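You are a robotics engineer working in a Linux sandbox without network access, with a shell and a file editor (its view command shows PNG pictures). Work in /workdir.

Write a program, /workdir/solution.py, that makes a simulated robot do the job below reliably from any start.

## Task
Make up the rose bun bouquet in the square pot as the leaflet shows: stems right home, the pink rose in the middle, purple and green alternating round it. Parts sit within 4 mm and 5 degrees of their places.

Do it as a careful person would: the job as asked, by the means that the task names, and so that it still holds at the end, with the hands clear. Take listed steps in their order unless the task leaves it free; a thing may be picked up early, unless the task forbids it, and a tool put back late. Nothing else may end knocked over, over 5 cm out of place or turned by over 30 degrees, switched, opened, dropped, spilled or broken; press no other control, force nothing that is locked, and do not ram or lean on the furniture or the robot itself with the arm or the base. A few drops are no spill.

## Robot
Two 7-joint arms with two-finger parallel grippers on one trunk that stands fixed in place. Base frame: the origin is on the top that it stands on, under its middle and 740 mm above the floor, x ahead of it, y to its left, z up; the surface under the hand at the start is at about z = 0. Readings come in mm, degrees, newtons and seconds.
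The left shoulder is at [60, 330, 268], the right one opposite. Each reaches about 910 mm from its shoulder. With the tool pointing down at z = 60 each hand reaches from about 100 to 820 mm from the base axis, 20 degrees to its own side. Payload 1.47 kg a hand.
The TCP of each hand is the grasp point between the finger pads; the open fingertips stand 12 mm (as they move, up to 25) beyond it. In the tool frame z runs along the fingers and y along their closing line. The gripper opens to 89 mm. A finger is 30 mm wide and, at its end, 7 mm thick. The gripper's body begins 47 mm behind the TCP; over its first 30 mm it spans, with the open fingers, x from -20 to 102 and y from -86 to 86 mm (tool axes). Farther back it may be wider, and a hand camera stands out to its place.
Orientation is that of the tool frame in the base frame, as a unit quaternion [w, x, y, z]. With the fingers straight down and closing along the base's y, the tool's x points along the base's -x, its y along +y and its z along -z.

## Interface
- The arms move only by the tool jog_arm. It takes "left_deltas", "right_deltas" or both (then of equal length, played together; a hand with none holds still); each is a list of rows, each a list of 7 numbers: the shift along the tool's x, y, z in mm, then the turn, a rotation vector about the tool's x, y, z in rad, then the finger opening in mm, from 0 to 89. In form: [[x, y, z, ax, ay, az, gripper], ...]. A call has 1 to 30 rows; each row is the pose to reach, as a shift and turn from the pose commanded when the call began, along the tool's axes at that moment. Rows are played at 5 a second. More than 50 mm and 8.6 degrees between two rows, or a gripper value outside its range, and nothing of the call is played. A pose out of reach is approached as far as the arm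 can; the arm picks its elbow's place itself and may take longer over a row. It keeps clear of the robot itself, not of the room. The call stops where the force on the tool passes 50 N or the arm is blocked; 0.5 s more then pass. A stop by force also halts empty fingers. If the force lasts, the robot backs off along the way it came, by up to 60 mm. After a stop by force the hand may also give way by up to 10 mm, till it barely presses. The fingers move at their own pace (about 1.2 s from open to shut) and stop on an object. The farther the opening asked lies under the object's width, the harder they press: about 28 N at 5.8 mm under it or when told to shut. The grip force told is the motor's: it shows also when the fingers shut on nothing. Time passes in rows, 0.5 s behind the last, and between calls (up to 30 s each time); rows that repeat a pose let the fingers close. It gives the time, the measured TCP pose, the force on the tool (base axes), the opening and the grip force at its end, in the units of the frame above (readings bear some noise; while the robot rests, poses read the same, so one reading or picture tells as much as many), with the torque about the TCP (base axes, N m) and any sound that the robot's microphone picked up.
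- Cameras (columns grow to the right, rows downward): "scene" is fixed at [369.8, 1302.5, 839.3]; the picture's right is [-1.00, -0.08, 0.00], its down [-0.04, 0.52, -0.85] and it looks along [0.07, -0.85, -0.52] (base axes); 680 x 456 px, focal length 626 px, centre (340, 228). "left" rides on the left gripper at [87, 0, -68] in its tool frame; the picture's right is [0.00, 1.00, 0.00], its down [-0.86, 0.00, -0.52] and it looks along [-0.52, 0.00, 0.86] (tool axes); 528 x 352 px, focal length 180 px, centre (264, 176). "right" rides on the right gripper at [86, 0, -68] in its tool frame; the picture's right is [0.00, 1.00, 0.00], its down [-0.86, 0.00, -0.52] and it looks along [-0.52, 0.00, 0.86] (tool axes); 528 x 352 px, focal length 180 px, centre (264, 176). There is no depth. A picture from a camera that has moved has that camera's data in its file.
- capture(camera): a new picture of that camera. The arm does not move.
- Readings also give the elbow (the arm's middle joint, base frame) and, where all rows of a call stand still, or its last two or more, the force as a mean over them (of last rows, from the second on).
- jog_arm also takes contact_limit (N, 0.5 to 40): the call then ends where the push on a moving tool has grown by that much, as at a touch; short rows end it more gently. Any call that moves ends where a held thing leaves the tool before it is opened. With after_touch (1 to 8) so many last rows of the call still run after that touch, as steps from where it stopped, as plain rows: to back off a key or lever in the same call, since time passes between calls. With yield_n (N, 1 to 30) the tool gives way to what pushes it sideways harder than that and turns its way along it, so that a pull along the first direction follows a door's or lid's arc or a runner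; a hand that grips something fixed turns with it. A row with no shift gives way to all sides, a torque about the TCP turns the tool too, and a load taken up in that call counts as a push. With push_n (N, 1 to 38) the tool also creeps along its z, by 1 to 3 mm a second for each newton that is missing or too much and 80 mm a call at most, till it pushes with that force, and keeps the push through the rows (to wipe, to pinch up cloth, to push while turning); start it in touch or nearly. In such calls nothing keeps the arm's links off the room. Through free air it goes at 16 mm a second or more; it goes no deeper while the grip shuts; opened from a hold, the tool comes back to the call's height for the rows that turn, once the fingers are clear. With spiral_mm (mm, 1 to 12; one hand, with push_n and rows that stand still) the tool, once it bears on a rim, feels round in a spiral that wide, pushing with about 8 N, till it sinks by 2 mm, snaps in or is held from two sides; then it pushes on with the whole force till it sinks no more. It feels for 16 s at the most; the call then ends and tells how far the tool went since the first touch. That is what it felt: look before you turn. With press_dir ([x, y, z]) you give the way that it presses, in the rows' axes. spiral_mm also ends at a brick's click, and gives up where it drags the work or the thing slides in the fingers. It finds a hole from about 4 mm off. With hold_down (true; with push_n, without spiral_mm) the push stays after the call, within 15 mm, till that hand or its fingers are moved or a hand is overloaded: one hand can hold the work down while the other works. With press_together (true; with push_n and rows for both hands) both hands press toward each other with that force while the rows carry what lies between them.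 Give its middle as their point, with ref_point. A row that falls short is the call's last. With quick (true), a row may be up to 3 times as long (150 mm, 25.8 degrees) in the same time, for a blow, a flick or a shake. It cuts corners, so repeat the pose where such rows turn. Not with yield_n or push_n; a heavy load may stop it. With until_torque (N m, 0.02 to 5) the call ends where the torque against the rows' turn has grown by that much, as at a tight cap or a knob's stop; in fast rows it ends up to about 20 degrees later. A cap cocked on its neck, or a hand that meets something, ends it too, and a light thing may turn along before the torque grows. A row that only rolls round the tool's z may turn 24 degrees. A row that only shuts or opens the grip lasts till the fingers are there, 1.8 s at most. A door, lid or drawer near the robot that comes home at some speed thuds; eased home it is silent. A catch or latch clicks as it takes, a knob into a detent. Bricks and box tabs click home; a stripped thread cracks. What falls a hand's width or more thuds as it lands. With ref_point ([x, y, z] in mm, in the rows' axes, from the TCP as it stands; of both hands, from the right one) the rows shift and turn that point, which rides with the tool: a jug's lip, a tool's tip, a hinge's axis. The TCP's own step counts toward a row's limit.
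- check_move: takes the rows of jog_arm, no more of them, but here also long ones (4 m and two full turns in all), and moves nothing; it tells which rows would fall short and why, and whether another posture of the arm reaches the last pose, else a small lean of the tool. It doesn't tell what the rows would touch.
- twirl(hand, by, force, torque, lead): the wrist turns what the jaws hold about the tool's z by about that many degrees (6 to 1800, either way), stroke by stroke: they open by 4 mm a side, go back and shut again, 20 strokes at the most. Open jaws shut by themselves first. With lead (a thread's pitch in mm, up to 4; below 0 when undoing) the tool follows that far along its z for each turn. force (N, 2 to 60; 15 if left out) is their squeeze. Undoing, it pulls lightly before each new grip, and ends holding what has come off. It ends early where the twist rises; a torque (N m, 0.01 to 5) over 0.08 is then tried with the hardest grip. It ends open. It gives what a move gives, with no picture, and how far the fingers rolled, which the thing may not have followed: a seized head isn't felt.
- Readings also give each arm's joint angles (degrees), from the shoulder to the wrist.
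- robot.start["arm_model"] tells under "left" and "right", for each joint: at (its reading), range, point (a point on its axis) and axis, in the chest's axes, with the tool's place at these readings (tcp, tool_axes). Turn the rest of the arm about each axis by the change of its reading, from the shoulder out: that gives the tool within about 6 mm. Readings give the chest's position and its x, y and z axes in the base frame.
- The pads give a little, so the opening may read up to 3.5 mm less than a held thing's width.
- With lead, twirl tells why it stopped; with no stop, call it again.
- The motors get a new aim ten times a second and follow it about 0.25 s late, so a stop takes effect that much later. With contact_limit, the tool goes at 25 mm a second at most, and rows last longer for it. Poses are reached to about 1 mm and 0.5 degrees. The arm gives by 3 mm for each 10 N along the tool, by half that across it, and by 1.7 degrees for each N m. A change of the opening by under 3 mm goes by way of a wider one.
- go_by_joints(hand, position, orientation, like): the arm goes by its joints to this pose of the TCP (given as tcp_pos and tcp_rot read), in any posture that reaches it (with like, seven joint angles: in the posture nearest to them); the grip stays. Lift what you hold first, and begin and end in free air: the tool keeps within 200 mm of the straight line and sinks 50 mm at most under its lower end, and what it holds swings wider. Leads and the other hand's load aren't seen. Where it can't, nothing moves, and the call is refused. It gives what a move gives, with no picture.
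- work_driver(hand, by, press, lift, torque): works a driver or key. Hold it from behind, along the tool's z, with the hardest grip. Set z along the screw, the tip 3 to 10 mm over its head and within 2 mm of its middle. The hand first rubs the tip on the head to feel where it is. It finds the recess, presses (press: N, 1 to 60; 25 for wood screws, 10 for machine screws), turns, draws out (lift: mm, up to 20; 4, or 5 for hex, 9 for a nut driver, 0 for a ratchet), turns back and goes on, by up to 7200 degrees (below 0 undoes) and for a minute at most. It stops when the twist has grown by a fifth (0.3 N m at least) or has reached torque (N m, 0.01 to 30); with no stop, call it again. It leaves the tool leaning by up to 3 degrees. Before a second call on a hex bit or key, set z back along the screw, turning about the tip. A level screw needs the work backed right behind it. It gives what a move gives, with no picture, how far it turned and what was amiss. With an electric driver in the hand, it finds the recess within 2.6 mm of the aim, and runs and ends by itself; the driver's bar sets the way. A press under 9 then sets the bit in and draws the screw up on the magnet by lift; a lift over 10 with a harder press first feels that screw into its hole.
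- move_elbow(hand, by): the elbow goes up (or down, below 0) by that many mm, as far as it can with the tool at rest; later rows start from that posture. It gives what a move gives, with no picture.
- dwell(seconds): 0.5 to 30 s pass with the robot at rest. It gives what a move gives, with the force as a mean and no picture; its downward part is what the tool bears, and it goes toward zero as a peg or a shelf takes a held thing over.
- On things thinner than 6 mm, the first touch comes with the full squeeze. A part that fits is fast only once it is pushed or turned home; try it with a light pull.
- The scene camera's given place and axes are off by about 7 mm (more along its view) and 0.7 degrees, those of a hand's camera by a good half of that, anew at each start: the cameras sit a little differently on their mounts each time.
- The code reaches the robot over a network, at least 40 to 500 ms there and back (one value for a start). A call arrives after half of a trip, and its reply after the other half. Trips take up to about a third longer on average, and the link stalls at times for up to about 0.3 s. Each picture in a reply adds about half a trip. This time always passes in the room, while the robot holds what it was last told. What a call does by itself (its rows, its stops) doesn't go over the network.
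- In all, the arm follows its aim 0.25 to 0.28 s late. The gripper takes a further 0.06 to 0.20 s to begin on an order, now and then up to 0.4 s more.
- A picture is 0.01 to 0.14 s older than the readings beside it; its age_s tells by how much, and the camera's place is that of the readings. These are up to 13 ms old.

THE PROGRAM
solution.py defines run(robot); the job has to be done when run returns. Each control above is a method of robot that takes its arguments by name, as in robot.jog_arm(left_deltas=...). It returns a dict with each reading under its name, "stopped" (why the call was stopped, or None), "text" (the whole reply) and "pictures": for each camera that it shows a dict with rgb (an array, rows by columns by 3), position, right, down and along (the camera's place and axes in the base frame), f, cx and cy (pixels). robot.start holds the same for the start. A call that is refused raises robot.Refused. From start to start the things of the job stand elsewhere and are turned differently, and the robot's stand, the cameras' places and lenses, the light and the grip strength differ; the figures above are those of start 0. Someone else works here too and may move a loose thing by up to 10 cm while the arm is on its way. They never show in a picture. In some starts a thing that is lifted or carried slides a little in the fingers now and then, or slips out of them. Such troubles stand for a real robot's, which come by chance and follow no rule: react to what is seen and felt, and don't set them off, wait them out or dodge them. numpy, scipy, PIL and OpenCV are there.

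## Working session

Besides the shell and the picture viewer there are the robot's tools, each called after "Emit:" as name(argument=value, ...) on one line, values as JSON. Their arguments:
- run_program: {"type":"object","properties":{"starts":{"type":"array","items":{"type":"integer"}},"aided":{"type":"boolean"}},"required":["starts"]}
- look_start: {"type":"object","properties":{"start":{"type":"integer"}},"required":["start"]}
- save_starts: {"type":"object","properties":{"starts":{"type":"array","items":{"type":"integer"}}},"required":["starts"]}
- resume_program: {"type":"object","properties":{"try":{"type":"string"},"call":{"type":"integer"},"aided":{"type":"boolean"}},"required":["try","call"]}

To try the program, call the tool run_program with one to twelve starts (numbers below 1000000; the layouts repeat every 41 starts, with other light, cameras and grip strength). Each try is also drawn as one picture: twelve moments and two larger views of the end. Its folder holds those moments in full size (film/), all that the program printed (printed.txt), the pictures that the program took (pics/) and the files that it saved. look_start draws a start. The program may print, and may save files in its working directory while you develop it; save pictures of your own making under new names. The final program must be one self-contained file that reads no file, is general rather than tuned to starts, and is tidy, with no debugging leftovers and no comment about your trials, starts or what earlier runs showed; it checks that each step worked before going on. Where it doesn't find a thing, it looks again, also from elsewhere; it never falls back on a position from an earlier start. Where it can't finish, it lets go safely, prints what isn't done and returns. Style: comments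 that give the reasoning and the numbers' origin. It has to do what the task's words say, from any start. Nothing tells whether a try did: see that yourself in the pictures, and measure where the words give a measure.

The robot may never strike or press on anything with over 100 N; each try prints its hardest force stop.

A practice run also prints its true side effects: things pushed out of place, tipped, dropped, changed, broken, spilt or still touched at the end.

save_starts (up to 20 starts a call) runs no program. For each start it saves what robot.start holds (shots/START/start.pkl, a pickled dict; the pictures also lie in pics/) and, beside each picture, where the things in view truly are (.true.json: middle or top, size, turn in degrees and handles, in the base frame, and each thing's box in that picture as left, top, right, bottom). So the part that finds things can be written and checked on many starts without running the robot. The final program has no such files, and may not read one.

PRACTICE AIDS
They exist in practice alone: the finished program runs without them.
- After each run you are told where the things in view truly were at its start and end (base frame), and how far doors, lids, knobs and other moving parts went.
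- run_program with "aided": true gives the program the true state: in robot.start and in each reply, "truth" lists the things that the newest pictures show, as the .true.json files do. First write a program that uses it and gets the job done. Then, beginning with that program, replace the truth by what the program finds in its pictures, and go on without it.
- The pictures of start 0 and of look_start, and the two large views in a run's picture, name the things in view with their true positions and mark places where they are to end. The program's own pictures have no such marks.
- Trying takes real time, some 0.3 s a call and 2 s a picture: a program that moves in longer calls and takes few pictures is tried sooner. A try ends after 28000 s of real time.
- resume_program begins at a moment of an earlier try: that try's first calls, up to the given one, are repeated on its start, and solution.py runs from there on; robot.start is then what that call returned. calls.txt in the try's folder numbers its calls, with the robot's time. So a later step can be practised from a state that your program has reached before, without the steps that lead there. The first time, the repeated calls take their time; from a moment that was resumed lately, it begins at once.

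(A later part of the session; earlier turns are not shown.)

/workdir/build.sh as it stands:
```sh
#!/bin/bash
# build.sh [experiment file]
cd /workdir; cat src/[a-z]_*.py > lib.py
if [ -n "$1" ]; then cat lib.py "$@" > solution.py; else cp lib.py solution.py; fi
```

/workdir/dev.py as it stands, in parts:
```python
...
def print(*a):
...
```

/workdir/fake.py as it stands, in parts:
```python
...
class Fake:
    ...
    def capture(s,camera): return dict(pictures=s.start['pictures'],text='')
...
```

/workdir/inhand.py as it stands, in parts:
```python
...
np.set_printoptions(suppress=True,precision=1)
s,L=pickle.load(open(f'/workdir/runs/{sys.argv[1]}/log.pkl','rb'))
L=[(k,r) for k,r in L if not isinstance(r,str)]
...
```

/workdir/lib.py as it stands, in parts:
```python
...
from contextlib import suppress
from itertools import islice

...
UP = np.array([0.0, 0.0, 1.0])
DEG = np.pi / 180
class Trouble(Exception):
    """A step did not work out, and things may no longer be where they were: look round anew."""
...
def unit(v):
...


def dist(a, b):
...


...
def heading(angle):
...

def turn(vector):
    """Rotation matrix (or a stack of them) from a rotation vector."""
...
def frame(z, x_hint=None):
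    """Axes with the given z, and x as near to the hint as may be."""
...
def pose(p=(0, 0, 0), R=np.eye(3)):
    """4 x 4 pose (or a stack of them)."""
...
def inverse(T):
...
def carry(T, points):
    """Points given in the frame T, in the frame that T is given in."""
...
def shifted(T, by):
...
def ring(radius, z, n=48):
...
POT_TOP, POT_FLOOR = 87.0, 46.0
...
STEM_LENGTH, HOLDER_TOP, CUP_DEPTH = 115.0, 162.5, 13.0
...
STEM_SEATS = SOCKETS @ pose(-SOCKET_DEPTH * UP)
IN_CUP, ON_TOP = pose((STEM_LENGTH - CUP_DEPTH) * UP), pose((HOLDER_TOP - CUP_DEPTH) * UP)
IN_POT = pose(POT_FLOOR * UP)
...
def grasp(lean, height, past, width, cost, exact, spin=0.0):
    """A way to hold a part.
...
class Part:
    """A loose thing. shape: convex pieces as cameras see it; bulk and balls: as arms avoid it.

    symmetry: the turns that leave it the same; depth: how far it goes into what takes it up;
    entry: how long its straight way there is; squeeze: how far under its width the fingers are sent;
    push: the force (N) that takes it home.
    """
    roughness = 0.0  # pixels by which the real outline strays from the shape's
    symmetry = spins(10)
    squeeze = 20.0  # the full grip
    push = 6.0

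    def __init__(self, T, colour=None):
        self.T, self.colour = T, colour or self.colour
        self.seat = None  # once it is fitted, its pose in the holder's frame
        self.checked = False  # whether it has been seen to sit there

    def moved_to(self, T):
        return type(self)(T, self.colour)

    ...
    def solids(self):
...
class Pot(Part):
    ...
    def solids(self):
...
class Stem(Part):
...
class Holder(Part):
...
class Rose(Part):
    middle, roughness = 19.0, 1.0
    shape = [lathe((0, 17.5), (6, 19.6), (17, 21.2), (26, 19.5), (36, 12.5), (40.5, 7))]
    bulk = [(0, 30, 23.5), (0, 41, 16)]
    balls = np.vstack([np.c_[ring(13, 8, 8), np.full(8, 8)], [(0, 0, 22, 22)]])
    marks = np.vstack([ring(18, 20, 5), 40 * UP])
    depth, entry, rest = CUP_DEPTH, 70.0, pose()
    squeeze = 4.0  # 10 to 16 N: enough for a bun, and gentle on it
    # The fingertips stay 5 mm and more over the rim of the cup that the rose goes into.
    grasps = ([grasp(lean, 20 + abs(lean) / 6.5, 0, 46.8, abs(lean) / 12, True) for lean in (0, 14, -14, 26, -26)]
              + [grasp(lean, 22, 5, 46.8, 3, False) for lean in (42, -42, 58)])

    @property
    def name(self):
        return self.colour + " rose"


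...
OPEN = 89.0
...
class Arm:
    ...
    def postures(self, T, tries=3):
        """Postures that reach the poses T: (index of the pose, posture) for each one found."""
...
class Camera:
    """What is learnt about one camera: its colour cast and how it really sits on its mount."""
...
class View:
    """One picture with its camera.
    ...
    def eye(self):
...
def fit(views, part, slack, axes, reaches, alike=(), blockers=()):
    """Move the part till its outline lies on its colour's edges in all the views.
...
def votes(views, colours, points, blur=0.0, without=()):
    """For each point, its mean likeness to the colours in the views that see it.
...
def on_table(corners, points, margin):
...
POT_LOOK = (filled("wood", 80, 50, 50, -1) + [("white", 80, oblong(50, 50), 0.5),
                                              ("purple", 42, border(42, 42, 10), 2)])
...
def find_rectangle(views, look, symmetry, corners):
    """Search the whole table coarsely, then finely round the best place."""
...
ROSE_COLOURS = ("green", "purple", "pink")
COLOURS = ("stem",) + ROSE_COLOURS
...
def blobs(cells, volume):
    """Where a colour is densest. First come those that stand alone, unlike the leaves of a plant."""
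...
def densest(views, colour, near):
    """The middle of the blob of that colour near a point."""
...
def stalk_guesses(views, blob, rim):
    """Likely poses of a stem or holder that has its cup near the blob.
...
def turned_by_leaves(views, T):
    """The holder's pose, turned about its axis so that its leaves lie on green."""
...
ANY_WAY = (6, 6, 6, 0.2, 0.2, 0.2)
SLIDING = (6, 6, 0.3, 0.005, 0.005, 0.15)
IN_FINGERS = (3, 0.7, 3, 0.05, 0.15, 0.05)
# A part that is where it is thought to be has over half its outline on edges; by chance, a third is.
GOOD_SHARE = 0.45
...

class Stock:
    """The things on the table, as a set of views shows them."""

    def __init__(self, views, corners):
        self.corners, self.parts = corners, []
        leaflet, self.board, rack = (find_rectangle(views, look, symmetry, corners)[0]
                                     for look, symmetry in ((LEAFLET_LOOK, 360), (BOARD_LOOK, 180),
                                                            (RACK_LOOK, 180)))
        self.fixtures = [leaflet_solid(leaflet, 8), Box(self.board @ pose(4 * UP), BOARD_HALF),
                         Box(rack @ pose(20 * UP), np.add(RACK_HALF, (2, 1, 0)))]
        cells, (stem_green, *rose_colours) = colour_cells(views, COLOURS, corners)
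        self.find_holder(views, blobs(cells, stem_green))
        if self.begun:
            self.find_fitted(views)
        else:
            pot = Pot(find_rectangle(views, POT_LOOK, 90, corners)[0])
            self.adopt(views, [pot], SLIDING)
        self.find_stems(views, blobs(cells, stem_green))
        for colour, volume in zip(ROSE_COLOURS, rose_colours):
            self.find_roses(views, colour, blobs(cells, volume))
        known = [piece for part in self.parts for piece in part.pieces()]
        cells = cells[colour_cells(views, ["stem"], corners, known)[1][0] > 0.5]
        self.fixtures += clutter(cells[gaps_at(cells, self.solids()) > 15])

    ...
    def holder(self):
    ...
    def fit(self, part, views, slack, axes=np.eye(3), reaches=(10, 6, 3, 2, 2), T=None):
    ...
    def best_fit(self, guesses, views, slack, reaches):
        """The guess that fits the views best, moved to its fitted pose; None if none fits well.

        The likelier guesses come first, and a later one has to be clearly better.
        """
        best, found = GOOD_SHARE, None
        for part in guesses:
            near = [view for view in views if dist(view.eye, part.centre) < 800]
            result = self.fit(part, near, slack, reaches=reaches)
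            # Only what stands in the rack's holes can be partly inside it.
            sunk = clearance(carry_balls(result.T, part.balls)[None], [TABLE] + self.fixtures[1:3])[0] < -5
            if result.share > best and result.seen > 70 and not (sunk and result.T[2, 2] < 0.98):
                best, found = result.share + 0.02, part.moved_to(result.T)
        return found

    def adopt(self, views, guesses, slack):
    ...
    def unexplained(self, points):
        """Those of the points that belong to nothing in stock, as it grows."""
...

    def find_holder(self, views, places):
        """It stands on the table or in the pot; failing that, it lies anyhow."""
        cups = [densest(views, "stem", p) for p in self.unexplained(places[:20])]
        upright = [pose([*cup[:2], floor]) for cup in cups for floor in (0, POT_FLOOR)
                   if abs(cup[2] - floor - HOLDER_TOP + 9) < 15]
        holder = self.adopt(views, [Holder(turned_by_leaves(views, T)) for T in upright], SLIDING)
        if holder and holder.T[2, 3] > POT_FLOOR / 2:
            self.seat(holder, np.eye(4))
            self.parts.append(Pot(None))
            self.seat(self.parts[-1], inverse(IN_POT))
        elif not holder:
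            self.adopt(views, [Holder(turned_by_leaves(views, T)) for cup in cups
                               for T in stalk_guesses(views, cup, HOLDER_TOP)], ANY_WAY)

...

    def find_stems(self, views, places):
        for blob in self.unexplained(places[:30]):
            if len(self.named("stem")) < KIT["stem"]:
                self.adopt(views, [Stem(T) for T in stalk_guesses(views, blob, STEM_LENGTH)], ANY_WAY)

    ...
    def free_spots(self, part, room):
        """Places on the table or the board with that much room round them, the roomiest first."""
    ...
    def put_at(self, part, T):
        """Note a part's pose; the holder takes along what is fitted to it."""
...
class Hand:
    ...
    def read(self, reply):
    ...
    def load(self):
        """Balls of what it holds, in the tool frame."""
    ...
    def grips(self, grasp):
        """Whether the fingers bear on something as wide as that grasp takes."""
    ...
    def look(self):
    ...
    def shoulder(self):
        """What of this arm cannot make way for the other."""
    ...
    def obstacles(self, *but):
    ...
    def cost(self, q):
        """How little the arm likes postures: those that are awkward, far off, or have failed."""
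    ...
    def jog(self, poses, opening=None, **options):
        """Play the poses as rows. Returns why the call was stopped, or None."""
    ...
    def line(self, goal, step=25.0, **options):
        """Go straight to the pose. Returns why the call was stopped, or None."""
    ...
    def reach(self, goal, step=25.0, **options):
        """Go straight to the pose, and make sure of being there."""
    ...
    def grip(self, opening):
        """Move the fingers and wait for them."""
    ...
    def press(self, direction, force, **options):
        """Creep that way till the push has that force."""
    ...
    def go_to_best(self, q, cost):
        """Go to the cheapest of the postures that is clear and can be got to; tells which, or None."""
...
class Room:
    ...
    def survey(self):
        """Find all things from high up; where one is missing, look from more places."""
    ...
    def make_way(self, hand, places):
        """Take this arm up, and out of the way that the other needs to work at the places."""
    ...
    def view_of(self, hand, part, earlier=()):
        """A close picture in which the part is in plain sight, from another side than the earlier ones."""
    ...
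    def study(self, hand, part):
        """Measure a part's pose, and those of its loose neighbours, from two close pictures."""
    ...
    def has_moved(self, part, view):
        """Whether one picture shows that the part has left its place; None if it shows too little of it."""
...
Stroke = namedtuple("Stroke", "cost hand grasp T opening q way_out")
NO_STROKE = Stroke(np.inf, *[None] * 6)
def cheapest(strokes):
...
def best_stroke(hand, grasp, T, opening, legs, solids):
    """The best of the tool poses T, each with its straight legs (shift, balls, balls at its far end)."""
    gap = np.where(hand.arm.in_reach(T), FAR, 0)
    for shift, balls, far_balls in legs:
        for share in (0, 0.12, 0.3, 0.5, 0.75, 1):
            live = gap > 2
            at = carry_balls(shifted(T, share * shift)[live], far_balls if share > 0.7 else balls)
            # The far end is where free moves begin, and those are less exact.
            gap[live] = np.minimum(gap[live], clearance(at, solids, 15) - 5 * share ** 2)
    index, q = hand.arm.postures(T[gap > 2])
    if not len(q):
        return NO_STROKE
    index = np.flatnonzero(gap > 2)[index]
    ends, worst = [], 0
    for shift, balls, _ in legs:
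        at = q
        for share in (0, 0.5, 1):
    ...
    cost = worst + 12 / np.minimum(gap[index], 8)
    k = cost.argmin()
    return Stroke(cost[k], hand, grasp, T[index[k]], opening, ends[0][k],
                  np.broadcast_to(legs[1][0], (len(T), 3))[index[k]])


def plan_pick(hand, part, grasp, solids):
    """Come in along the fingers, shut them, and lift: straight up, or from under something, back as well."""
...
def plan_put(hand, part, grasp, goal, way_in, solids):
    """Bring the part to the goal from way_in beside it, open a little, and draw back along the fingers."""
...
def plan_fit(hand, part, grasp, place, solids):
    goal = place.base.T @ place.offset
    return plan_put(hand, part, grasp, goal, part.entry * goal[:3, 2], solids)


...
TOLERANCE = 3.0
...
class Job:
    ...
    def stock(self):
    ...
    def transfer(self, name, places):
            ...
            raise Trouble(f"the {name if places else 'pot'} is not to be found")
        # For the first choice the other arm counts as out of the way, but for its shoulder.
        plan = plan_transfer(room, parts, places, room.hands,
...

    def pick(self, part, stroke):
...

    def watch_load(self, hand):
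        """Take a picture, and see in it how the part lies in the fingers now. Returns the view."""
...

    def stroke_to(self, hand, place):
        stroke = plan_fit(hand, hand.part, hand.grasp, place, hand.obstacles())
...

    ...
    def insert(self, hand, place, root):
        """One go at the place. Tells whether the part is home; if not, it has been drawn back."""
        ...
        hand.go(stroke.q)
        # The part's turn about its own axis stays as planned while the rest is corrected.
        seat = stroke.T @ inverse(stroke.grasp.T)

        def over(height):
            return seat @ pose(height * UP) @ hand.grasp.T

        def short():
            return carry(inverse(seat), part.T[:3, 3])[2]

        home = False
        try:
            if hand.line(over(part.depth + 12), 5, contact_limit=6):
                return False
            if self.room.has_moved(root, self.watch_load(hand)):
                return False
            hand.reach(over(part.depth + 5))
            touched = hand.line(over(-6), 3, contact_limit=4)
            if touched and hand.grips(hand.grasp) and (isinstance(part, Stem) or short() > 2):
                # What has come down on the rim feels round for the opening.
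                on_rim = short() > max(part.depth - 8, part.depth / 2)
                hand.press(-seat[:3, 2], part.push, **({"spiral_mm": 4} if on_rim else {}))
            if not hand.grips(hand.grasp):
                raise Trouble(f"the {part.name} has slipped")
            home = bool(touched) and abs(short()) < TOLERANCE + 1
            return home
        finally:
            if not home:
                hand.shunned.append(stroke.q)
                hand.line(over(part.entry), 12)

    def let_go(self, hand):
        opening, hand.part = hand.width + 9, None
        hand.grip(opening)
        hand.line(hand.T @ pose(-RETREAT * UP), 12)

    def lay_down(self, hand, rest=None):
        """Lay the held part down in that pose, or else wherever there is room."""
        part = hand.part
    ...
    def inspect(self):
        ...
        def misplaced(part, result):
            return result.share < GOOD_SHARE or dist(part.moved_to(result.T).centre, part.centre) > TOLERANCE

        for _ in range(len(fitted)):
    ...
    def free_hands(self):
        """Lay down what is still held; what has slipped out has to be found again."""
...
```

```bash
cd /workdir && cat > ed.py <<'E'
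def sub(f,a,b):
    f='/workdir/'+(f if '.' in f else __import__('glob').glob(f'/workdir/src/{f}_*.py')[0][9:])
    s=open(f).read(); assert a in s,(f,a); open(f,'w').write(s.replace(a,b,1))
def between(f,a,b,new):
    f=__import__('glob').glob(f'/workdir/src/{f}_*.py')[0]
    s=open(f).read(); i=s.index(a); j=s.index(b,i) if b else len(s); open(f,'w').write(s[:i]+new+s[j:])
E
python3 - <<'E'
import sys; sys.path.insert(0,'/workdir')
from ed import *
sub('k','''    k = cost.argmin()
    return Stroke(''','''    k = cost.argmin()
    if cost[k] == np.inf:
        return NO_STROKE
    return Stroke(''')
sub('k','''    goal = place.base.T @ place.offset
    return plan_put(''','''    goal = place.base.T @ place.offset @ pose(part.spare * UP)
    return plan_put(''')
sub('c','''    push = 6.0
''','''    push, spare = 6.0, 0.0
''')
sub('c','''    push: the force (N) that takes it home.
''','''    push: the force (N) that takes it home; spare: from how far over its place it will drop home.
''')
sub('c','''    squeeze = 4.0  # 10 to 16 N: enough for a bun, and gentle on it
    # The fingertips stay 5 mm and more over the rim of the cup that the rose goes into.
    grasps = ([grasp(lean, 20 + abs(lean) / 6.5, 0, 46.8,''','''    squeeze = 4.5  # 11 to 18 N: enough for a bun, and gentle on it
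    # It is widest 25 mm up and is lost if it slides down that far, so the fingertips reach as low as
    # the rim of its cup lets them. If it slides up instead, they meet that rim first.
    spare = 8.0
    grasps = ([grasp(lean, 13.5 + abs(lean) / 6.5, 0, 46.8,''')
sub('g','IN_FINGERS = (3, 0.7, 3, 0.05, 0.15, 0.05)','IN_FINGERS = (8, 0.7, 8, 0.05, 0.3, 0.05)')
between('g','''        self.find_holder(views, blobs(cells, stem_green))''','''        self.find_stems(views''','''        cups = [densest(views, "stem", p) for p in self.unexplained(blobs(cells, stem_green)[:20])]
        if not self.find_bouquet(views, cups + [densest(views, "pink", p) for p in blobs(cells, rose_colours[2])[:3]]):
            self.find_holder(views, cups)
            self.adopt(views, [Pot(find_rectangle(views, POT_LOOK, 90, corners)[0])], SLIDING)
''')
between('g','    def find_holder(self','    def find_stems(','''    def find_holder(self, views, cups):
        """It stands on the table; failing that, it lies or leans anyhow."""
        upright = [pose([*cup[:2], 0]) for cup in cups if abs(cup[2] - HOLDER_TOP + 9) < 15]
        if not self.adopt(views, [Holder(turned_by_leaves(views, T)) for T in upright], SLIDING):
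            self.adopt(views, [Holder(turned_by_leaves(views, T)) for cup in cups
                               for T in stalk_guesses(views, cup, HOLDER_TOP)], ANY_WAY)

    def find_bouquet(self, views, tops):
        """Whether the holder stands in the pot under one of these points; if so, note all that is fitted."""
        best, found = GOOD_SHARE, []
        for top in (top for top in tops if abs(top[2] - POT_FLOOR - HOLDER_TOP) < 22):
            T = turned_by_leaves(views, pose([*top[:2], POT_FLOOR]))
            # The stems' cups, halfway between the leaves, may have been taken for leaves.
            for T in (T, T @ pose(R=turn(45 * DEG * UP))):
                self.assemble(views, T)
                result = self.fit(self.holder, near(views, self.holder), SLIDING, reaches=(4, 3, 2, 2))
                if result.share > best and result.seen > 70:
                    self.put_at(self.holder, result.T)
                    self.assemble(views, self.holder.T)
                    best, found = result.share, self.parts
        self.parts = found
        return bool(found)

    def assemble(self, views, T):
        """Take stock of a bouquet with its holder at T: which sockets have stems, and which cups roses."""
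        def add(part, seat):
            self.parts.append(part)
            self.seat(part, seat)

        self.parts, rose_seats = [], [ON_TOP]
        add(Holder(T), np.eye(4))
        add(Pot(None), inverse(IN_POT))
        for seat in STEM_SEATS:
            cup = carry(T @ seat, ring(16, STEM_LENGTH - 7, 8))
            if np.sum(votes(views, COLOURS, cup)[:-1], 0).mean() > 0.8:
                add(Stem(None), seat)
                rose_seats.append(seat @ IN_CUP)
        for seat in rose_seats:
            likeness = np.mean(votes(views, ROSE_COLOURS, carry(T @ seat, ring(8, 24, 6)))[:-1], 1)
            if likeness.max() > 0.6:
                add(Rose(None, ROSE_COLOURS[likeness.argmax()]), seat)

''')
sub('g','''            near = [view for view in views if dist(view.eye, part.centre) < 800]
            result = self.fit(part, near, slack, reaches=reaches)''','''            result = self.fit(part, near(views, part), slack, reaches=reaches)''')
sub('g','''class Stock:''','''def near(views, part):
    return [view for view in views if dist(view.eye, part.centre) < 800]


class Stock:''')
# job
sub('m','''        # For the first choice the other''','''        # One that sits badly in its place is put right before anything else.
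        for part, place in product(parts, places):
            if dist(part.centre, carry(place.base.T @ place.offset, part.middle * UP)) < 35:
                parts, places = [part], [place]
                break
        # For the first choice the other''')
sub('a','import islice','import islice, product')
between('m','    def watch_load(self','    def stroke_to(','''    def watch_load(self, hand, least=0.0):
        """Take a picture, and see in it how the part lies in the fingers now. Returns the view.

        A shift by less than least (mm) is put down to the picture, and so is one within a rose's petals.
        """
        part, view = hand.part, hand.look()
        T = view.tool @ inverse(hand.grasp.T)
        # Nothing of the robot comes between the camera and what the fingers hold.
        result = self.stock.fit(part, [View(view.picture, view.camera)], IN_FINGERS, view.tool[:3, :3], T=T)
        if not hand.grips(hand.grasp) or result.share < GOOD_SHARE:
            raise Trouble(f"the {part.name} has slipped")
        if dist(part.moved_to(result.T).centre, part.moved_to(T).centre) > max(least, 4 * part.roughness):
            hand.grasp = hand.grasp._replace(T=inverse(result.T) @ view.tool)
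            part.T = result.T
        return view

''')
between('m','        # The part\'s turn about its own axis stays','    def let_go(','''        # The part's turn about its own axis stays as planned while the rest is corrected.
        seat = stroke.T @ inverse(stroke.grasp.T) @ pose(-part.spare * UP)
        # How far the part is from the camera is known least well, so a miss is most likely this way.
        across = unit(np.cross(stroke.T[:3, 1], seat[:3, 2]))

        def over(height, aside=0.0):
            return shifted(seat @ pose(height * UP) @ hand.grasp.T, aside * across)

        def short():
            if not hand.grips(hand.grasp):
                raise Trouble(f"the {part.name} has slipped")
            return carry(inverse(seat), part.T[:3, 3])[2]

        home = False
        try:
            if hand.line(over(part.depth + 12), 5, contact_limit=6):
                return False
            if self.room.has_moved(root, self.watch_load(hand, 2.5)):
                return False
            for aside in (0, 3, -3):
                hand.reach(over(part.depth + 6, aside))
                if not hand.line(over(-8, aside), 3, contact_limit=4):
                    return False
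                if short() < max(part.depth - 8, part.spare + 1):
                    break
                hand.reach(over(part.depth + 6, aside))
            else:
                return False
            if isinstance(part, Stem) or short() > part.spare + 2:
                hand.press(-seat[:3, 2], part.push)
            home = -6 < short() < part.spare + 5
            return home
        finally:
            if not home:
                hand.line(over(part.entry), 12)

''')
sub('m','''            return result.share < GOOD_SHARE or dist(part.moved_to(result.T).centre, part.centre) > TOLERANCE
''','''            # A rose that is down in its cup is held to its place by the wall, with 2.5 mm of play,
            # and its petals make it seem up to 2.5 mm further off.
            off = carry(inverse(part.T), part.moved_to(result.T).centre) - part.middle * UP
            return (result.share < GOOD_SHARE or abs(off[2]) > TOLERANCE + part.roughness
                    or np.hypot(*off[:2]) > TOLERANCE + 3 * part.roughness)
''')
E
./build.sh; cat > /tmp/c.py <<'E'
import pickle,time
exec(open('/workdir/lib.py').read()); np.set_printoptions(suppress=True,precision=1)
D,corners=pickle.load(open('/workdir/v/survey_013_596.pkl','rb')); V=[]
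for d in D:
    cam=Camera.__new__(Camera); cam.mount,cam.cast,cam.offset=d['mount'],d['cast'],d['offset']; V.append(View(d['pic'],cam,d['width'],d['body']))
f=Stock.fit
def g(s,p,*a,**k):
    r=f(s,p,*a,**k); print(p.name,p.centre,np.degrees(np.arctan2(p.T[1,0],p.T[0,0])).round(),r.seen,round(r.share,2),len(s.parts)); return r
Stock.fit=g
for n in (14,30):
    t=time.time(); s=Stock(V[:n],corners); print([(p.name,p.seat is not None) for p in s.parts],time.time()-t)
E
python3 /tmp/c.py
```

```text
holder [263.9  85.  141. ] 36.0 438 0.83 7
holder [263.9  85.  141. ] 81.0 1078 0.19 2
green rose [554.4  93.8  26.7] 0.0 126 1.0 7
purple rose [134.7 -25.7  21.7] 0.0 264 0.95 8
purple rose [ 448.  -148.5   24.9] 0.0 223 1.0 9
pink rose [ 398.5 -222.    25. ] 0.0 240 1.0 10
[('holder', True), ('pot', True), ('stem', True), ('stem', True), ('stem', True), ('stem', True), ('green rose', True), ('green rose', False), ('purple rose', False), ('purple rose', False), ('pink rose', False)] 4.01189398765564
holder [264.1  84.  141. ] 36.0 1137 0.88 7
holder [264.1  84.  141. ] 81.0 2469 0.21 2
holder [607.5 632.9 141. ] 36.0 813 0.08 3
holder [607.5 632.9 141. ] 81.0 889 0.09 3
green rose [556.3  93.5  25.7] 0.0 308 0.99 7
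purple rose [135.1 -25.2  20.9] 0.0 592 0.95 8
purple rose [ 447.6 -148.3   25.4] 0.0 462 1.0 9
pink rose [ 398.2 -221.7   25.1] 0.0 428 1.0 10
[('holder', True), ('pot', True), ('stem', True), ('stem', True), ('stem', True), ('stem', True), ('green rose', True), ('green rose', False), ('purple rose', False), ('purple rose', False), ('pink rose', False)] 6.801656723022461
```

```bash
cd /workdir && cat > x6.py <<'E'

def _run(robot):
    job=Job(robot); room=job.room; room.survey(); st=job.stock; rng=np.random.default_rng(1); out=[]
    for rose in [p for p in st.parts if isinstance(p,Rose)]:
      for rep in range(2):
        try:
            s=cheapest([plan_pick(h,rose,g,room.solids(rose)+h.other.shoulder()) for h in room.hands for g in rose.grasps[:3]])
            if not s.hand: break
            h=s.hand; room.make_way(h.other,[rose.centre]); room.study(h,rose); job.pick(rose,plan_pick(h,rose,s.grasp,h.obstacles(rose)))
            spots=st.free_spots(Stem(np.eye(4)),90); spots=spots[(dist(spots,h.arm.foot)<560)&(dist(spots,h.arm.foot)>260)&on_table(st.corners,spots,200)]
            spot=spots[rng.integers(max(len(spots)//3,1))]; n=60
            T=pose(spot+UP*rng.uniform(130,230),frame(-UP+rng.normal(0,.35,3)*[1,1,0]+np.zeros((n,3)),heading(rng.uniform(0,7,n))))
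            i,q=h.arm.postures(T,1); room.make_way(h.other,[spot]); k=h.go_to_best(q,h.cost(q))
            if k is None: job.lay_down(h); break
            h.part=None; h.jog([shifted(h.T,heading(rep*2.)*12*j) for j in (1,2,3,4)],70); robot.dwell(seconds=4); h.grip(OPEN); ts=[]
            for cam in (h.name,'scene'):
                ts+=[t for t in robot.capture(camera=cam)['truth'] if rose.colour+' steamed' in t['name'] and all(dist(t['centre'],o.centre)>15 for o in st.parts if o is not rose)]
            if not ts: print('lost'); st.parts.remove(rose); break
            t=ts[0]; print(rose.name,'spot',spot,t['centre'],t['tilt'],t['yaw'],t['foot_top_z'])
            rose.T=pose(np.array(t['centre'])-20.8*UP)
            if t['tilt']<5: continue
            V=[]
            for j in range(4): V.append(room.view_of(h,rose,V))
            out.append((rose.colour,t,[dict(pic=v.picture,mount=v.camera.mount,cast=v.camera.cast,offset=v.camera.offset,width=v.width,body=v.body) for v in V]))
            break
        except Trouble as e:
            print('T',e)
            with suppress(Trouble): job.free_hands()
            break
    pickle.dump(out,open('drops.pkl','wb'))
E
./build.sh dev.py x6.py
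```

```text
(no output)
```

Emit:
run_program(starts=[1,10,14], aided=true)

```text
start 1: the program ran to its end; ended at 346 s after 166 calls; force stops 0; side effects: none; picture: runs/014_start1/film.png
truly, at the start (base frame, mm): square gift pot middle [414.0, 241.0, 44.0], turned -35.0 degrees; stem holder middle [555.0, 373.0, 82.0], turned 29.0 degrees; pink steamed rose middle [319.0, -57.0, 29.0], turned -126.0 degrees; cupped stem middle [833.0, 271.0, 15.0], turned 45.0 degrees; purple steamed rose middle [179.0, 178.0, 21.0], turned -85.0 degrees; cupped stem middle [702.0, 39.0, 15.0], turned 94.0 degrees; green steamed rose middle [238.0, -90.0, 29.0], turned -56.0 degrees; cupped stem middle [618.0, 197.0, 66.0], turned -135.0 degrees; purple steamed rose middle [433.0, -9.0, 29.0], turned -42.0 degrees; cupped stem middle [559.0, 139.0, 66.0], turned -135.0 degrees; green steamed rose middle [314.0, -145.0, 29.0], turned 84.0 degrees; leaflet middle [482.0, -260.0, 133.0], turned -137.0 degrees; bun board middle [319.0, -57.0, 4.0], turned -126.0 degrees; stem rack middle [649.0, 228.0, 20.0], turned -135.0 degrees
truly, at the end (base frame, mm): square gift pot middle [414.0, 241.0, 44.0], turned -35.0 degrees; stem holder middle [555.0, 373.0, 82.0], turned 29.0 degrees; pink steamed rose middle [173.0, 313.0, 23.0], turned 53.0 degrees; cupped stem middle [833.0, 271.0, 15.0], turned 45.0 degrees; purple steamed rose middle [392.0, -73.0, 29.0], turned -79.0 degrees; cupped stem middle [702.0, 39.0, 15.0], turned 94.0 degrees; green steamed rose middle [489.0, 594.0, 21.0], turned 65.0 degrees; cupped stem middle [618.0, 197.0, 66.0], turned -135.0 degrees; purple steamed rose middle [419.0, -15.0, 29.0], turned -37.0 degrees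; cupped stem middle [559.0, 139.0, 66.0], turned -135.0 degrees; green steamed rose middle [288.0, -126.0, 29.0], turned 85.0 degrees; bun board middle [319.0, -57.0, 4.0], turned -126.0 degrees
[105] T the right hand fell short (out of reach)
[118] T the right hand fell short (stopped in row 8 (right hand): the held thing left the tool; the commanded pose is now the measured one)
[137] pink rose spot [163. 171.   0.] [196.0, 208.0, 21.0] 0 -176.0 [0.0, 41.0]
[155] pink rose spot [188.  71.   0.] [173.0, 313.0, 23.0] 74 53.0 [-11.0, 57.0]
cpu 27

start 10: the program ran to its end; ended at 210 s after 107 calls; force stops 0; side effects: none; picture: runs/014_start10/film.png
truly, at the start (base frame, mm): square gift pot middle [378.0, 188.0, 44.0], turned 82.0 degrees; stem holder middle [485.0, 413.0, 82.0], turned 138.0 degrees; pink steamed rose middle [268.0, -27.0, 29.0], turned -158.0 degrees; cupped stem middle [815.0, 277.0, 15.0], turned -29.0 degrees; purple steamed rose middle [320.0, 45.0, 29.0], turned -158.0 degrees; cupped stem middle [729.0, 80.0, 15.0], turned -23.0 degrees; green steamed rose middle [135.0, 117.0, 21.0], turned -128.0 degrees; cupped stem middle [638.0, 251.0, 66.0], turned -123.0 degrees; purple steamed rose middle [355.0, -42.0, 29.0], turned -18.0 degrees; cupped stem middle [558.0, 53.0, 15.0], turned -139.0 degrees; green steamed rose middle [214.0, -88.0, 29.0], turned -141.0 degrees; leaflet middle [452.0, -249.0, 133.0], turned -132.0 degrees; bun board middle [268.0, -27.0, 4.0], turned -158.0 degrees; stem rack middle [662.0, 288.0, 20.0], turned -123.0 degrees
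truly, at the end (base frame, mm): square gift pot middle [378.0, 188.0, 44.0], turned 82.0 degrees; stem holder middle [485.0, 413.0, 82.0], turned 138.0 degrees; pink steamed rose middle [268.0, -27.0, 29.0], turned -158.0 degrees; cupped stem middle [815.0, 277.0, 15.0], turned -29.0 degrees; purple steamed rose middle [320.0, 45.0, 29.0], turned -158.0 degrees; cupped stem middle [729.0, 80.0, 15.0], turned -23.0 degrees; green steamed rose middle [246.0, 127.0, 24.0], turned 151.0 degrees; cupped stem middle [638.0, 251.0, 66.0], turned -123.0 degrees; purple steamed rose middle [325.0, -41.0, 29.0], turned -18.0 degrees; cupped stem middle [558.0, 53.0, 15.0], turned -139.0 degrees; green steamed rose middle [414.0, 590.0, 21.0], turned -34.0 degrees; bun board middle [268.0, -27.0, 4.0], turned -158.0 degrees; leaflet middle [452.0, -249.0, 133.0], turned -132.0 degrees
[92] green rose spot [238. 192.   0.] [246.0, 127.0, 24.0] 115 151.0 [-12.0, 59.0]
[107] T the purple rose is not where it was
cpu 24

start 14: the program ran to its end; ended at 204 s after 128 calls; force stops 0; side effects: none; picture: runs/014_start14/film.png
truly, at the start (base frame, mm): square gift pot middle [400.0, 181.0, 44.0], turned 133.0 degrees; stem holder middle [468.0, 360.0, 82.0], turned 127.0 degrees; pink steamed rose middle [253.0, -73.0, 29.0], turned -152.0 degrees; cupped stem middle [757.0, 241.0, 15.0], turned 166.0 degrees; purple steamed rose middle [297.0, 4.0, 29.0], turned -152.0 degrees; cupped stem middle [651.0, 236.0, 66.0], turned -135.0 degrees; green steamed rose middle [165.0, -68.0, 29.0], turned -82.0 degrees; cupped stem middle [644.0, 159.0, 35.0], turned 45.0 degrees; purple steamed rose middle [334.0, -59.0, 29.0], turned 112.0 degrees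; cupped stem middle [529.0, 117.0, 66.0], turned -135.0 degrees; green steamed rose middle [210.0, -150.0, 29.0], turned 58.0 degrees; stem rack middle [621.0, 205.0, 20.0], turned -135.0 degrees; leaflet middle [561.0, -203.0, 133.0], turned -137.0 degrees; bun board middle [253.0, -73.0, 4.0], turned -152.0 degrees
truly, at the end (base frame, mm): square gift pot middle [400.0, 181.0, 44.0], turned 133.0 degrees; stem holder middle [468.0, 359.0, 82.0], turned 127.0 degrees; pink steamed rose middle [227.0, 474.0, 23.0], turned 10.0 degrees; cupped stem middle [757.0, 241.0, 15.0], turned 166.0 degrees; purple steamed rose middle [297.0, 4.0, 29.0], turned -152.0 degrees; cupped stem middle [651.0, 236.0, 66.0], turned -135.0 degrees; green steamed rose middle [192.0, -81.0, 29.0], turned -82.0 degrees; cupped stem middle [644.0, 159.0, 35.0], turned 45.0 degrees; purple steamed rose middle [334.0, -59.0, 29.0], turned 112.0 degrees; cupped stem middle [529.0, 117.0, 66.0], turned -135.0 degrees; green steamed rose middle [210.0, -150.0, 29.0], turned 58.0 degrees; leaflet middle [561.0, -203.0, 133.0], turned -137.0 degrees; bun board middle [253.0, -73.0, 4.0], turned -152.0 degrees
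[59] T the green rose has shifted
[72] T the green rose has shifted
[85] T the purple rose has shifted
[97] T the purple rose has shifted
[119] pink rose spot [559. 542.   0.] [227.0, 474.0, 23.0] 74 10.0 [-12.0, 58.0]
cpu 26
```

```bash
cd /workdir && for s in 14 10 1; do echo "=== $s"; grep -v '  pic' runs/014_start$s/trace.txt | cut -c1-190 | grep -v 'rose 2 S' | head -48; done; grep -v '  pic' runs/014_start1/trace.txt | cut -c1-190 | awk -F'[][]' '$2>=92 && $2<=120' | grep -v 'rose 2 S'
```

```text
=== 14
[47] survey -> 18 views, walls 2, missing [] hol[468. 359.  95.] pot[400. 181.  50.] ste[530. 118. 107.] ste[651. 237. 107.] ste[626. 187.  59.] ste[794. 262.  24.] gre[166. -68.  26.] gre[ 
[53]     fit green rose 2 A 0.97/166 moved [ 0.2 -0.2  1.2] 0.3 err [ 1.  -0.6  0.4] tilt 0.1/0
[53] pick 
[57]     fit green rose 1 S 0.00/68 moved [0. 0. 0.] 0.0 err [-26.   12.4  -0.2] tilt 0.0/0
[59] PRINT T the green rose has shifted
[65]     fit green rose 2 A 0.92/143 moved [-0.3  0.  -0.1] 0.1 err [-1.4  0.  -0.6] tilt 0.2/0
[65] pick 
[68]     fit green rose 1 S 0.93/67 moved [1.9 0.7 0. ] 0.0 err [ 0.5  0.7 -0.2] tilt 0.0/0
[69]    jog_arm left [209.5, -150.4, 44.6] F [-0.3, 0.6, -0.2] w 64.7 0.0 
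[70]     fit green rose 1 S 0.70/106 moved [4.4 1.5 0.1] 0.0 err [ 3.1  1.6 -0.1] tilt 0.0/0
[72] PRINT T the green rose has shifted
[78]     fit purple rose 2 A 0.95/161 moved [ 0.2 -0.1  1.6] 0.3 err [-0.9 -0.7  0.5] tilt 0.4/0
[78] pick 
[81]     fit purple rose 1 S 0.94/67 moved [0.3 1.6 0. ] 0.0 err [-0.6  0.8 -0.2] tilt 0.0/0
[82]    jog_arm left [333.5, -59.2, 44.2] F [0.2, 0.3, 0.8] w 64.7 0.1 
[83]     fit purple rose 1 S 0.77/106 moved [1.4 4.7 0.1] 0.0 err [ 0.5  3.9 -0.1] tilt 0.0/0
[85] PRINT T the purple rose has shifted
[90]     fit purple rose 2 A 0.96/153 moved [ 0.1  0.2 -0.6] 0.2 err [ 0.6 -1.8 -0.8] tilt 0.2/0
[90] pick 
[93]     fit purple rose 1 S 0.93/67 moved [-1.8  0.5  0. ] 0.0 err [-1.2 -1.3 -0.2] tilt 0.0/0
[94]    jog_arm left [297.0, 2.0, 44.6] F [-0.1, -0.7, -0.3] w 64.7 0.0 
[95]     fit purple rose 1 S 0.75/106 moved [-5.1  0.7  0. ] 0.0 err [-4.5 -1.1 -0.2] tilt 0.0/0
[97] PRINT T the purple rose has shifted
[103]     fit pink rose 2 A 0.85/177 moved [ 0.3 -0.4  1.1] 0.0 err [ 1.9 -2.4  0.9] tilt 0.0/0
[103] pick 
[107]     fit pink rose 1 S 0.88/67 moved [-0.9  1.   0. ] 0.0 err [ 1.  -1.4 -0.2] tilt 0.0/0
[108]    jog_arm left [254.9, -74.9, 45.1] F [-0.1, 0.3, -1.3] w 64.7 0.1 
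[109]     fit pink rose 1 S 0.69/107 moved [0.  0.7 0. ] 0.1 err [ 2.  -1.7 -0.2] tilt 0.0/0
[112]     fit pink rose 1 H 0.70/107 moved [-0.1  0.8  0.3] 0.4 err [ 1.6 -1.3  0.2] tilt 0.3/0
[115]    jog_arm left [607.0, 542.8, 226.1] F [-0.2, -0.4, 0.7] w 70.3 0.0 ['heard: thud']
[119] PRINT pink rose spot [559. 542.   0.] [227.0, 474.0, 23.0] 74 10.0 [-12.0, 58.0]
=== 10
[48] survey -> 18 views, walls 2, missing [] hol[485. 413.  95.] pot[379. 188.  50.] ste[637. 250. 108.] ste[532.  85.  24.] ste[713.  42.  25.] ste[797. 241.  24.] gre[215. -89.  26.] gre[1
[54]     fit green rose 2 A 0.90/154 moved [-0.1  0.2  1.3] 0.3 err [ 1.2 -0.9  0.1] tilt 0.4/0
[54] pick 
[57]     fit green rose 1 S 0.91/66 moved [ 0.3 -0.1 -0. ] 0.0 err [ 1.6 -1.1 -0.2] tilt 0.0/0
[58]    jog_arm left [215.5, -88.8, 44.2] F [-1.4, -0.6, -0.1] w 64.9 0.1 
[59]     fit green rose 1 S 0.86/104 moved [-0.6 -0.1 -0. ] 0.0 err [ 0.6 -1.  -0.2] tilt 0.0/0
[62]     fit green rose 1 H 1.00/104 moved [-0.  -0.8 -0.2] 0.7 err [ 1.1 -0.7 -0.5] tilt 0.6/0
[63] lay_down 
[67]     fit green rose 1 H 0.98/104 moved [ 0.6  0.4 -0.7] 0.5 err [ 0.5  1.7 -0.2] tilt 0.5/0
[68]    jog_arm left [413.6, 591.3, 36.4] F [0.3, 0.5, -0.2] w 47.0 13.5 ['stopped in row 24 (left hand): touch']
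[78]     fit green rose 2 A 0.89/172 moved [-0.2 -0.2 -0.4] 0.2 err [ 1.6 -0.3 -0.8] tilt 0.3/0
[78] pick 
[81]     fit green rose 1 S 1.00/68 moved [-0.1 -0.4 -0. ] 0.0 err [ 1.5 -0.8 -0.2] tilt 0.0/0
[82]    jog_arm right [136.8, 116.5, 36.9] F [-0.2, -0.1, -0.7] w 64.5 0.1 
[83]     fit green rose 1 S 0.99/108 moved [-0.2 -0.1  0. ] 0.0 err [ 1.4 -0.5 -0.2] tilt 0.0/0
[86]     fit green rose 1 H 0.98/108 moved [-0.2 -0.7 -0.1] 0.5 err [ 0.8 -0.3 -0.2] tilt 0.5/0
[88]    jog_arm right [286.1, 192.7, 157.2] F [-0.2, 0.7, 0.3] w 69.6 0.1 ['heard: thud']
[92] PRINT green rose spot [238. 192.   0.] [246.0, 127.0, 24.0] 115 151.0 [-12.0, 59.0]
[107]     fit purple rose 2 A 0.06/157 moved [-3.7 -0.6  1.2] 0.0 err [27.6 -1.1  1.2] tilt 0.3/0
[107] PRINT T the purple rose is not where it was
=== 1
[45] survey -> 18 views, walls 2, missing [] hol[555. 373.  95.] pot[414. 241.  50.] ste[863. 243.  25.] ste[617. 196. 108.] ste[559. 141. 107.] ste[743.  41.  25.] gre[238. -90.  27.] gre[ 
[51]     fit green rose 2 A 0.97/145 moved [-0.5 -0.1 -0. ] 0.2 err [ 0.   0.  -0.7] tilt 0.3/0
[51] pick 
[54]     fit green rose 1 S 0.90/67 moved [-0.   0.4  0. ] 0.0 err [ 0.   0.5 -0.2] tilt 0.0/0
[55]    jog_arm left [238.3, -89.6, 45.0] F [-0.6, 0.2, -0.1] w 64.9 0.1 
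[56]     fit green rose 1 S 0.88/104 moved [ 0.1 -0.1  0.1] 0.0 err [ 0.1 -0.1 -0.1] tilt 0.0/0
[59]     fit green rose 1 H 0.94/106 moved [ 1.2 -0.8  1.5] 0.2 err [ 1.3 -1.2  1.8] tilt 0.3/0
[60] lay_down 
[63]     fit green rose 1 H 0.93/106 moved [0.1 1.3 1.5] 0.2 err [-0.1  1.2  1.5] tilt 0.4/0
[64]    jog_arm left [489.3, 594.1, 37.3] F [-0.1, 0.7, 0.0] w 47.8 14.8 ['stopped in row 24 (left hand): touch']
[73]     fit green rose 2 A 0.89/159 moved [-0.4 -0.1  0.3] 0.2 err [-1.5  0.2 -0.5] tilt 0.2/0
[73] pick 
[76]     fit green rose 1 S 1.00/67 moved [-0.2 -0.1  0. ] 0.0 err [-1.7  0.  -0.2] tilt 0.0/0
[77]    jog_arm left [312.0, -143.5, 44.6] F [0.2, 0.5, -0.1] w 64.9 0.0 
[78]     fit green rose 1 S 0.75/105 moved [-0.  -0.8  0. ] 0.0 err [-1.6 -0.6 -0.2] tilt 0.0/0
[81]     fit green rose 1 H 0.81/111 moved [-1.2 -2.8  5.1] 0.8 err [-1.5 -2.6  6.1] tilt 0.8/0
[82] lay_down 
[84]     fit green rose 1 H 0.84/111 moved [-0.3 -0.   0.1] 0.5 err [-1.7 -3.2  5.8] tilt 0.5/1
[85]    jog_arm left [288.6, -124.8, 45.4] F [0.9, -0.3, 0.9] w 48.1 15.5 ['stopped in row 24 (left hand): touch']
[98]     fit purple rose 2 A 0.79/169 moved [1.  0.5 0.3] 0.5 err [2.4 0.9 0.8] tilt 0.5/0
[98] pick 
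[101]     fit purple rose 1 S 0.96/67 moved [-0.7 -0.   0. ] 0.0 err [ 1.8  0.9 -0.2] tilt 0.0/0
[102]    jog_arm right [182.6, 179.1, 35.5] F [0.8, -0.1, 0.8] w 64.6 0.1 
[103]     fit purple rose 1 S 0.76/108 moved [-1.3  0.4 -0. ] 0.1 err [ 1.2  1.4 -0.2] tilt 0.0/0
[105] PRINT T the right hand fell short (out of reach)
[106] lay_down 
[110]     fit purple rose 2 A 0.86/154 moved [-1.3  0.4  1.4] 0.4 err [-0.7  1.7  0.9] tilt 0.5/0
[110] pick 
[114]     fit purple rose 1 S 0.98/50 moved [ 1.1 -0.   0. ] 0.0 err [ 0.5  1.7 -0.2] tilt 0.0/0
[115]    jog_arm right [431.3, -7.6, 44.1] F [0.2, 0.0, -0.4] w 64.8 0.0 
[116]     fit purple rose 1 S 0.00/7 moved [0. 0. 0.] 0.0 err [-0.7  1.7 -0.2] tilt 0.0/0
[118]    jog_arm right [431.8, -8.4, 134.7] F [0.7, 0.3, 0.3] w 41.8 0.1 ['stopped in row 8 (right hand): the held thing left the tool; the commanded pose is now the measured one']
[118] PRINT T the right hand fell short (stopped in row 8 (right hand): the held thing left the tool; the commanded pose is now the measured one)
[123]     fit pink rose 2 A 0.97/144 moved [-0.7 -0.6 -0.1] 0.1 err [ 0.5 -0.5 -0.3] tilt 0.1/0
[123] pick 
[126]     fit pink rose 1 S 1.00/67 moved [-0.1 -0.2 -0. ] 0.0 err [ 0.4 -0.7 -0.2] tilt 0.0/0
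[127]    jog_arm right [319.0, -56.4, 44.7] F [-0.4, -0.3, 0.3] w 65.1 0.0 
[128]     fit pink rose 1 S 0.81/106 moved [ 0.2  0.2 -0. ] 0.1 err [ 0.7 -0.4 -0.2] tilt 0.0/0
[131]     fit pink rose 1 H 0.88/105 moved [ 0.7 -0.7 -1. ] 0.5 err [ 1.2 -1.2 -1.1] tilt 0.4/0
[137] PRINT pink rose spot [163. 171.   0.] [196.0, 208.0, 21.0] 0 -176.0 [0.0, 41.0]
[141]     fit pink rose 2 A 0.82/155 moved [-0.3 -1.2  0.6] 0.2 err [-0.3 -1.2  0.6] tilt 0.2/0
[141] pick 
[144]     fit pink rose 1 S 1.00/67 moved [-0.9 -0.1  0. ] 0.0 err [-1.2 -1.3 -0.2] tilt 0.0/0
[145]    jog_arm right [196.8, 207.4, 36.8] F [-0.2, 0.1, -0.1] w 64.5 0.1 
[146]     fit pink rose 1 S 0.73/106 moved [0.4 0.4 0. ] 0.0 err [ 0.1 -0.8 -0.2] tilt 0.0/0
[149]     fit pink rose 1 H 0.86/111 moved [ 3.2 -0.4  4.3] 0.6 err [ 2.6 -1.1  4.6] tilt 0.7/0
[155] PRINT pink rose spot [188.  71.   0.] [173.0, 313.0, 23.0] 74 53.0 [-11.0, 57.0]
[98]     fit purple rose 2 A 0.79/169 moved [1.  0.5 0.3] 0.5 err [2.4 0.9 0.8] tilt 0.5/0
[98] pick 
[101]     fit purple rose 1 S 0.96/67 moved [-0.7 -0.   0. ] 0.0 err [ 1.8  0.9 -0.2] tilt 0.0/0
[102]    jog_arm right [182.6, 179.1, 35.5] F [0.8, -0.1, 0.8] w 64.6 0.1 
[103]     fit purple rose 1 S 0.76/108 moved [-1.3  0.4 -0. ] 0.1 err [ 1.2  1.4 -0.2] tilt 0.0/0
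[105] PRINT T the right hand fell short (out of reach)
[106] lay_down 
[110]     fit purple rose 2 A 0.86/154 moved [-1.3  0.4  1.4] 0.4 err [-0.7  1.7  0.9] tilt 0.5/0
[110] pick 
[114]     fit purple rose 1 S 0.98/50 moved [ 1.1 -0.   0. ] 0.0 err [ 0.5  1.7 -0.2] tilt 0.0/0
[115]    jog_arm right [431.3, -7.6, 44.1] F [0.2, 0.0, -0.4] w 64.8 0.0 
[116]     fit purple rose 1 S 0.00/7 moved [0. 0. 0.] 0.0 err [-0.7  1.7 -0.2] tilt 0.0/0
[118]    jog_arm right [431.8, -8.4, 134.7] F [0.7, 0.3, 0.3] w 41.8 0.1 ['stopped in row 8 (right hand): the held thing left the tool; the commanded pose is now the measured one']
[118] PRINT T the right hand fell short (stopped in row 8 (right hand): the held thing left the tool; the commanded pose is now the measured one)
```

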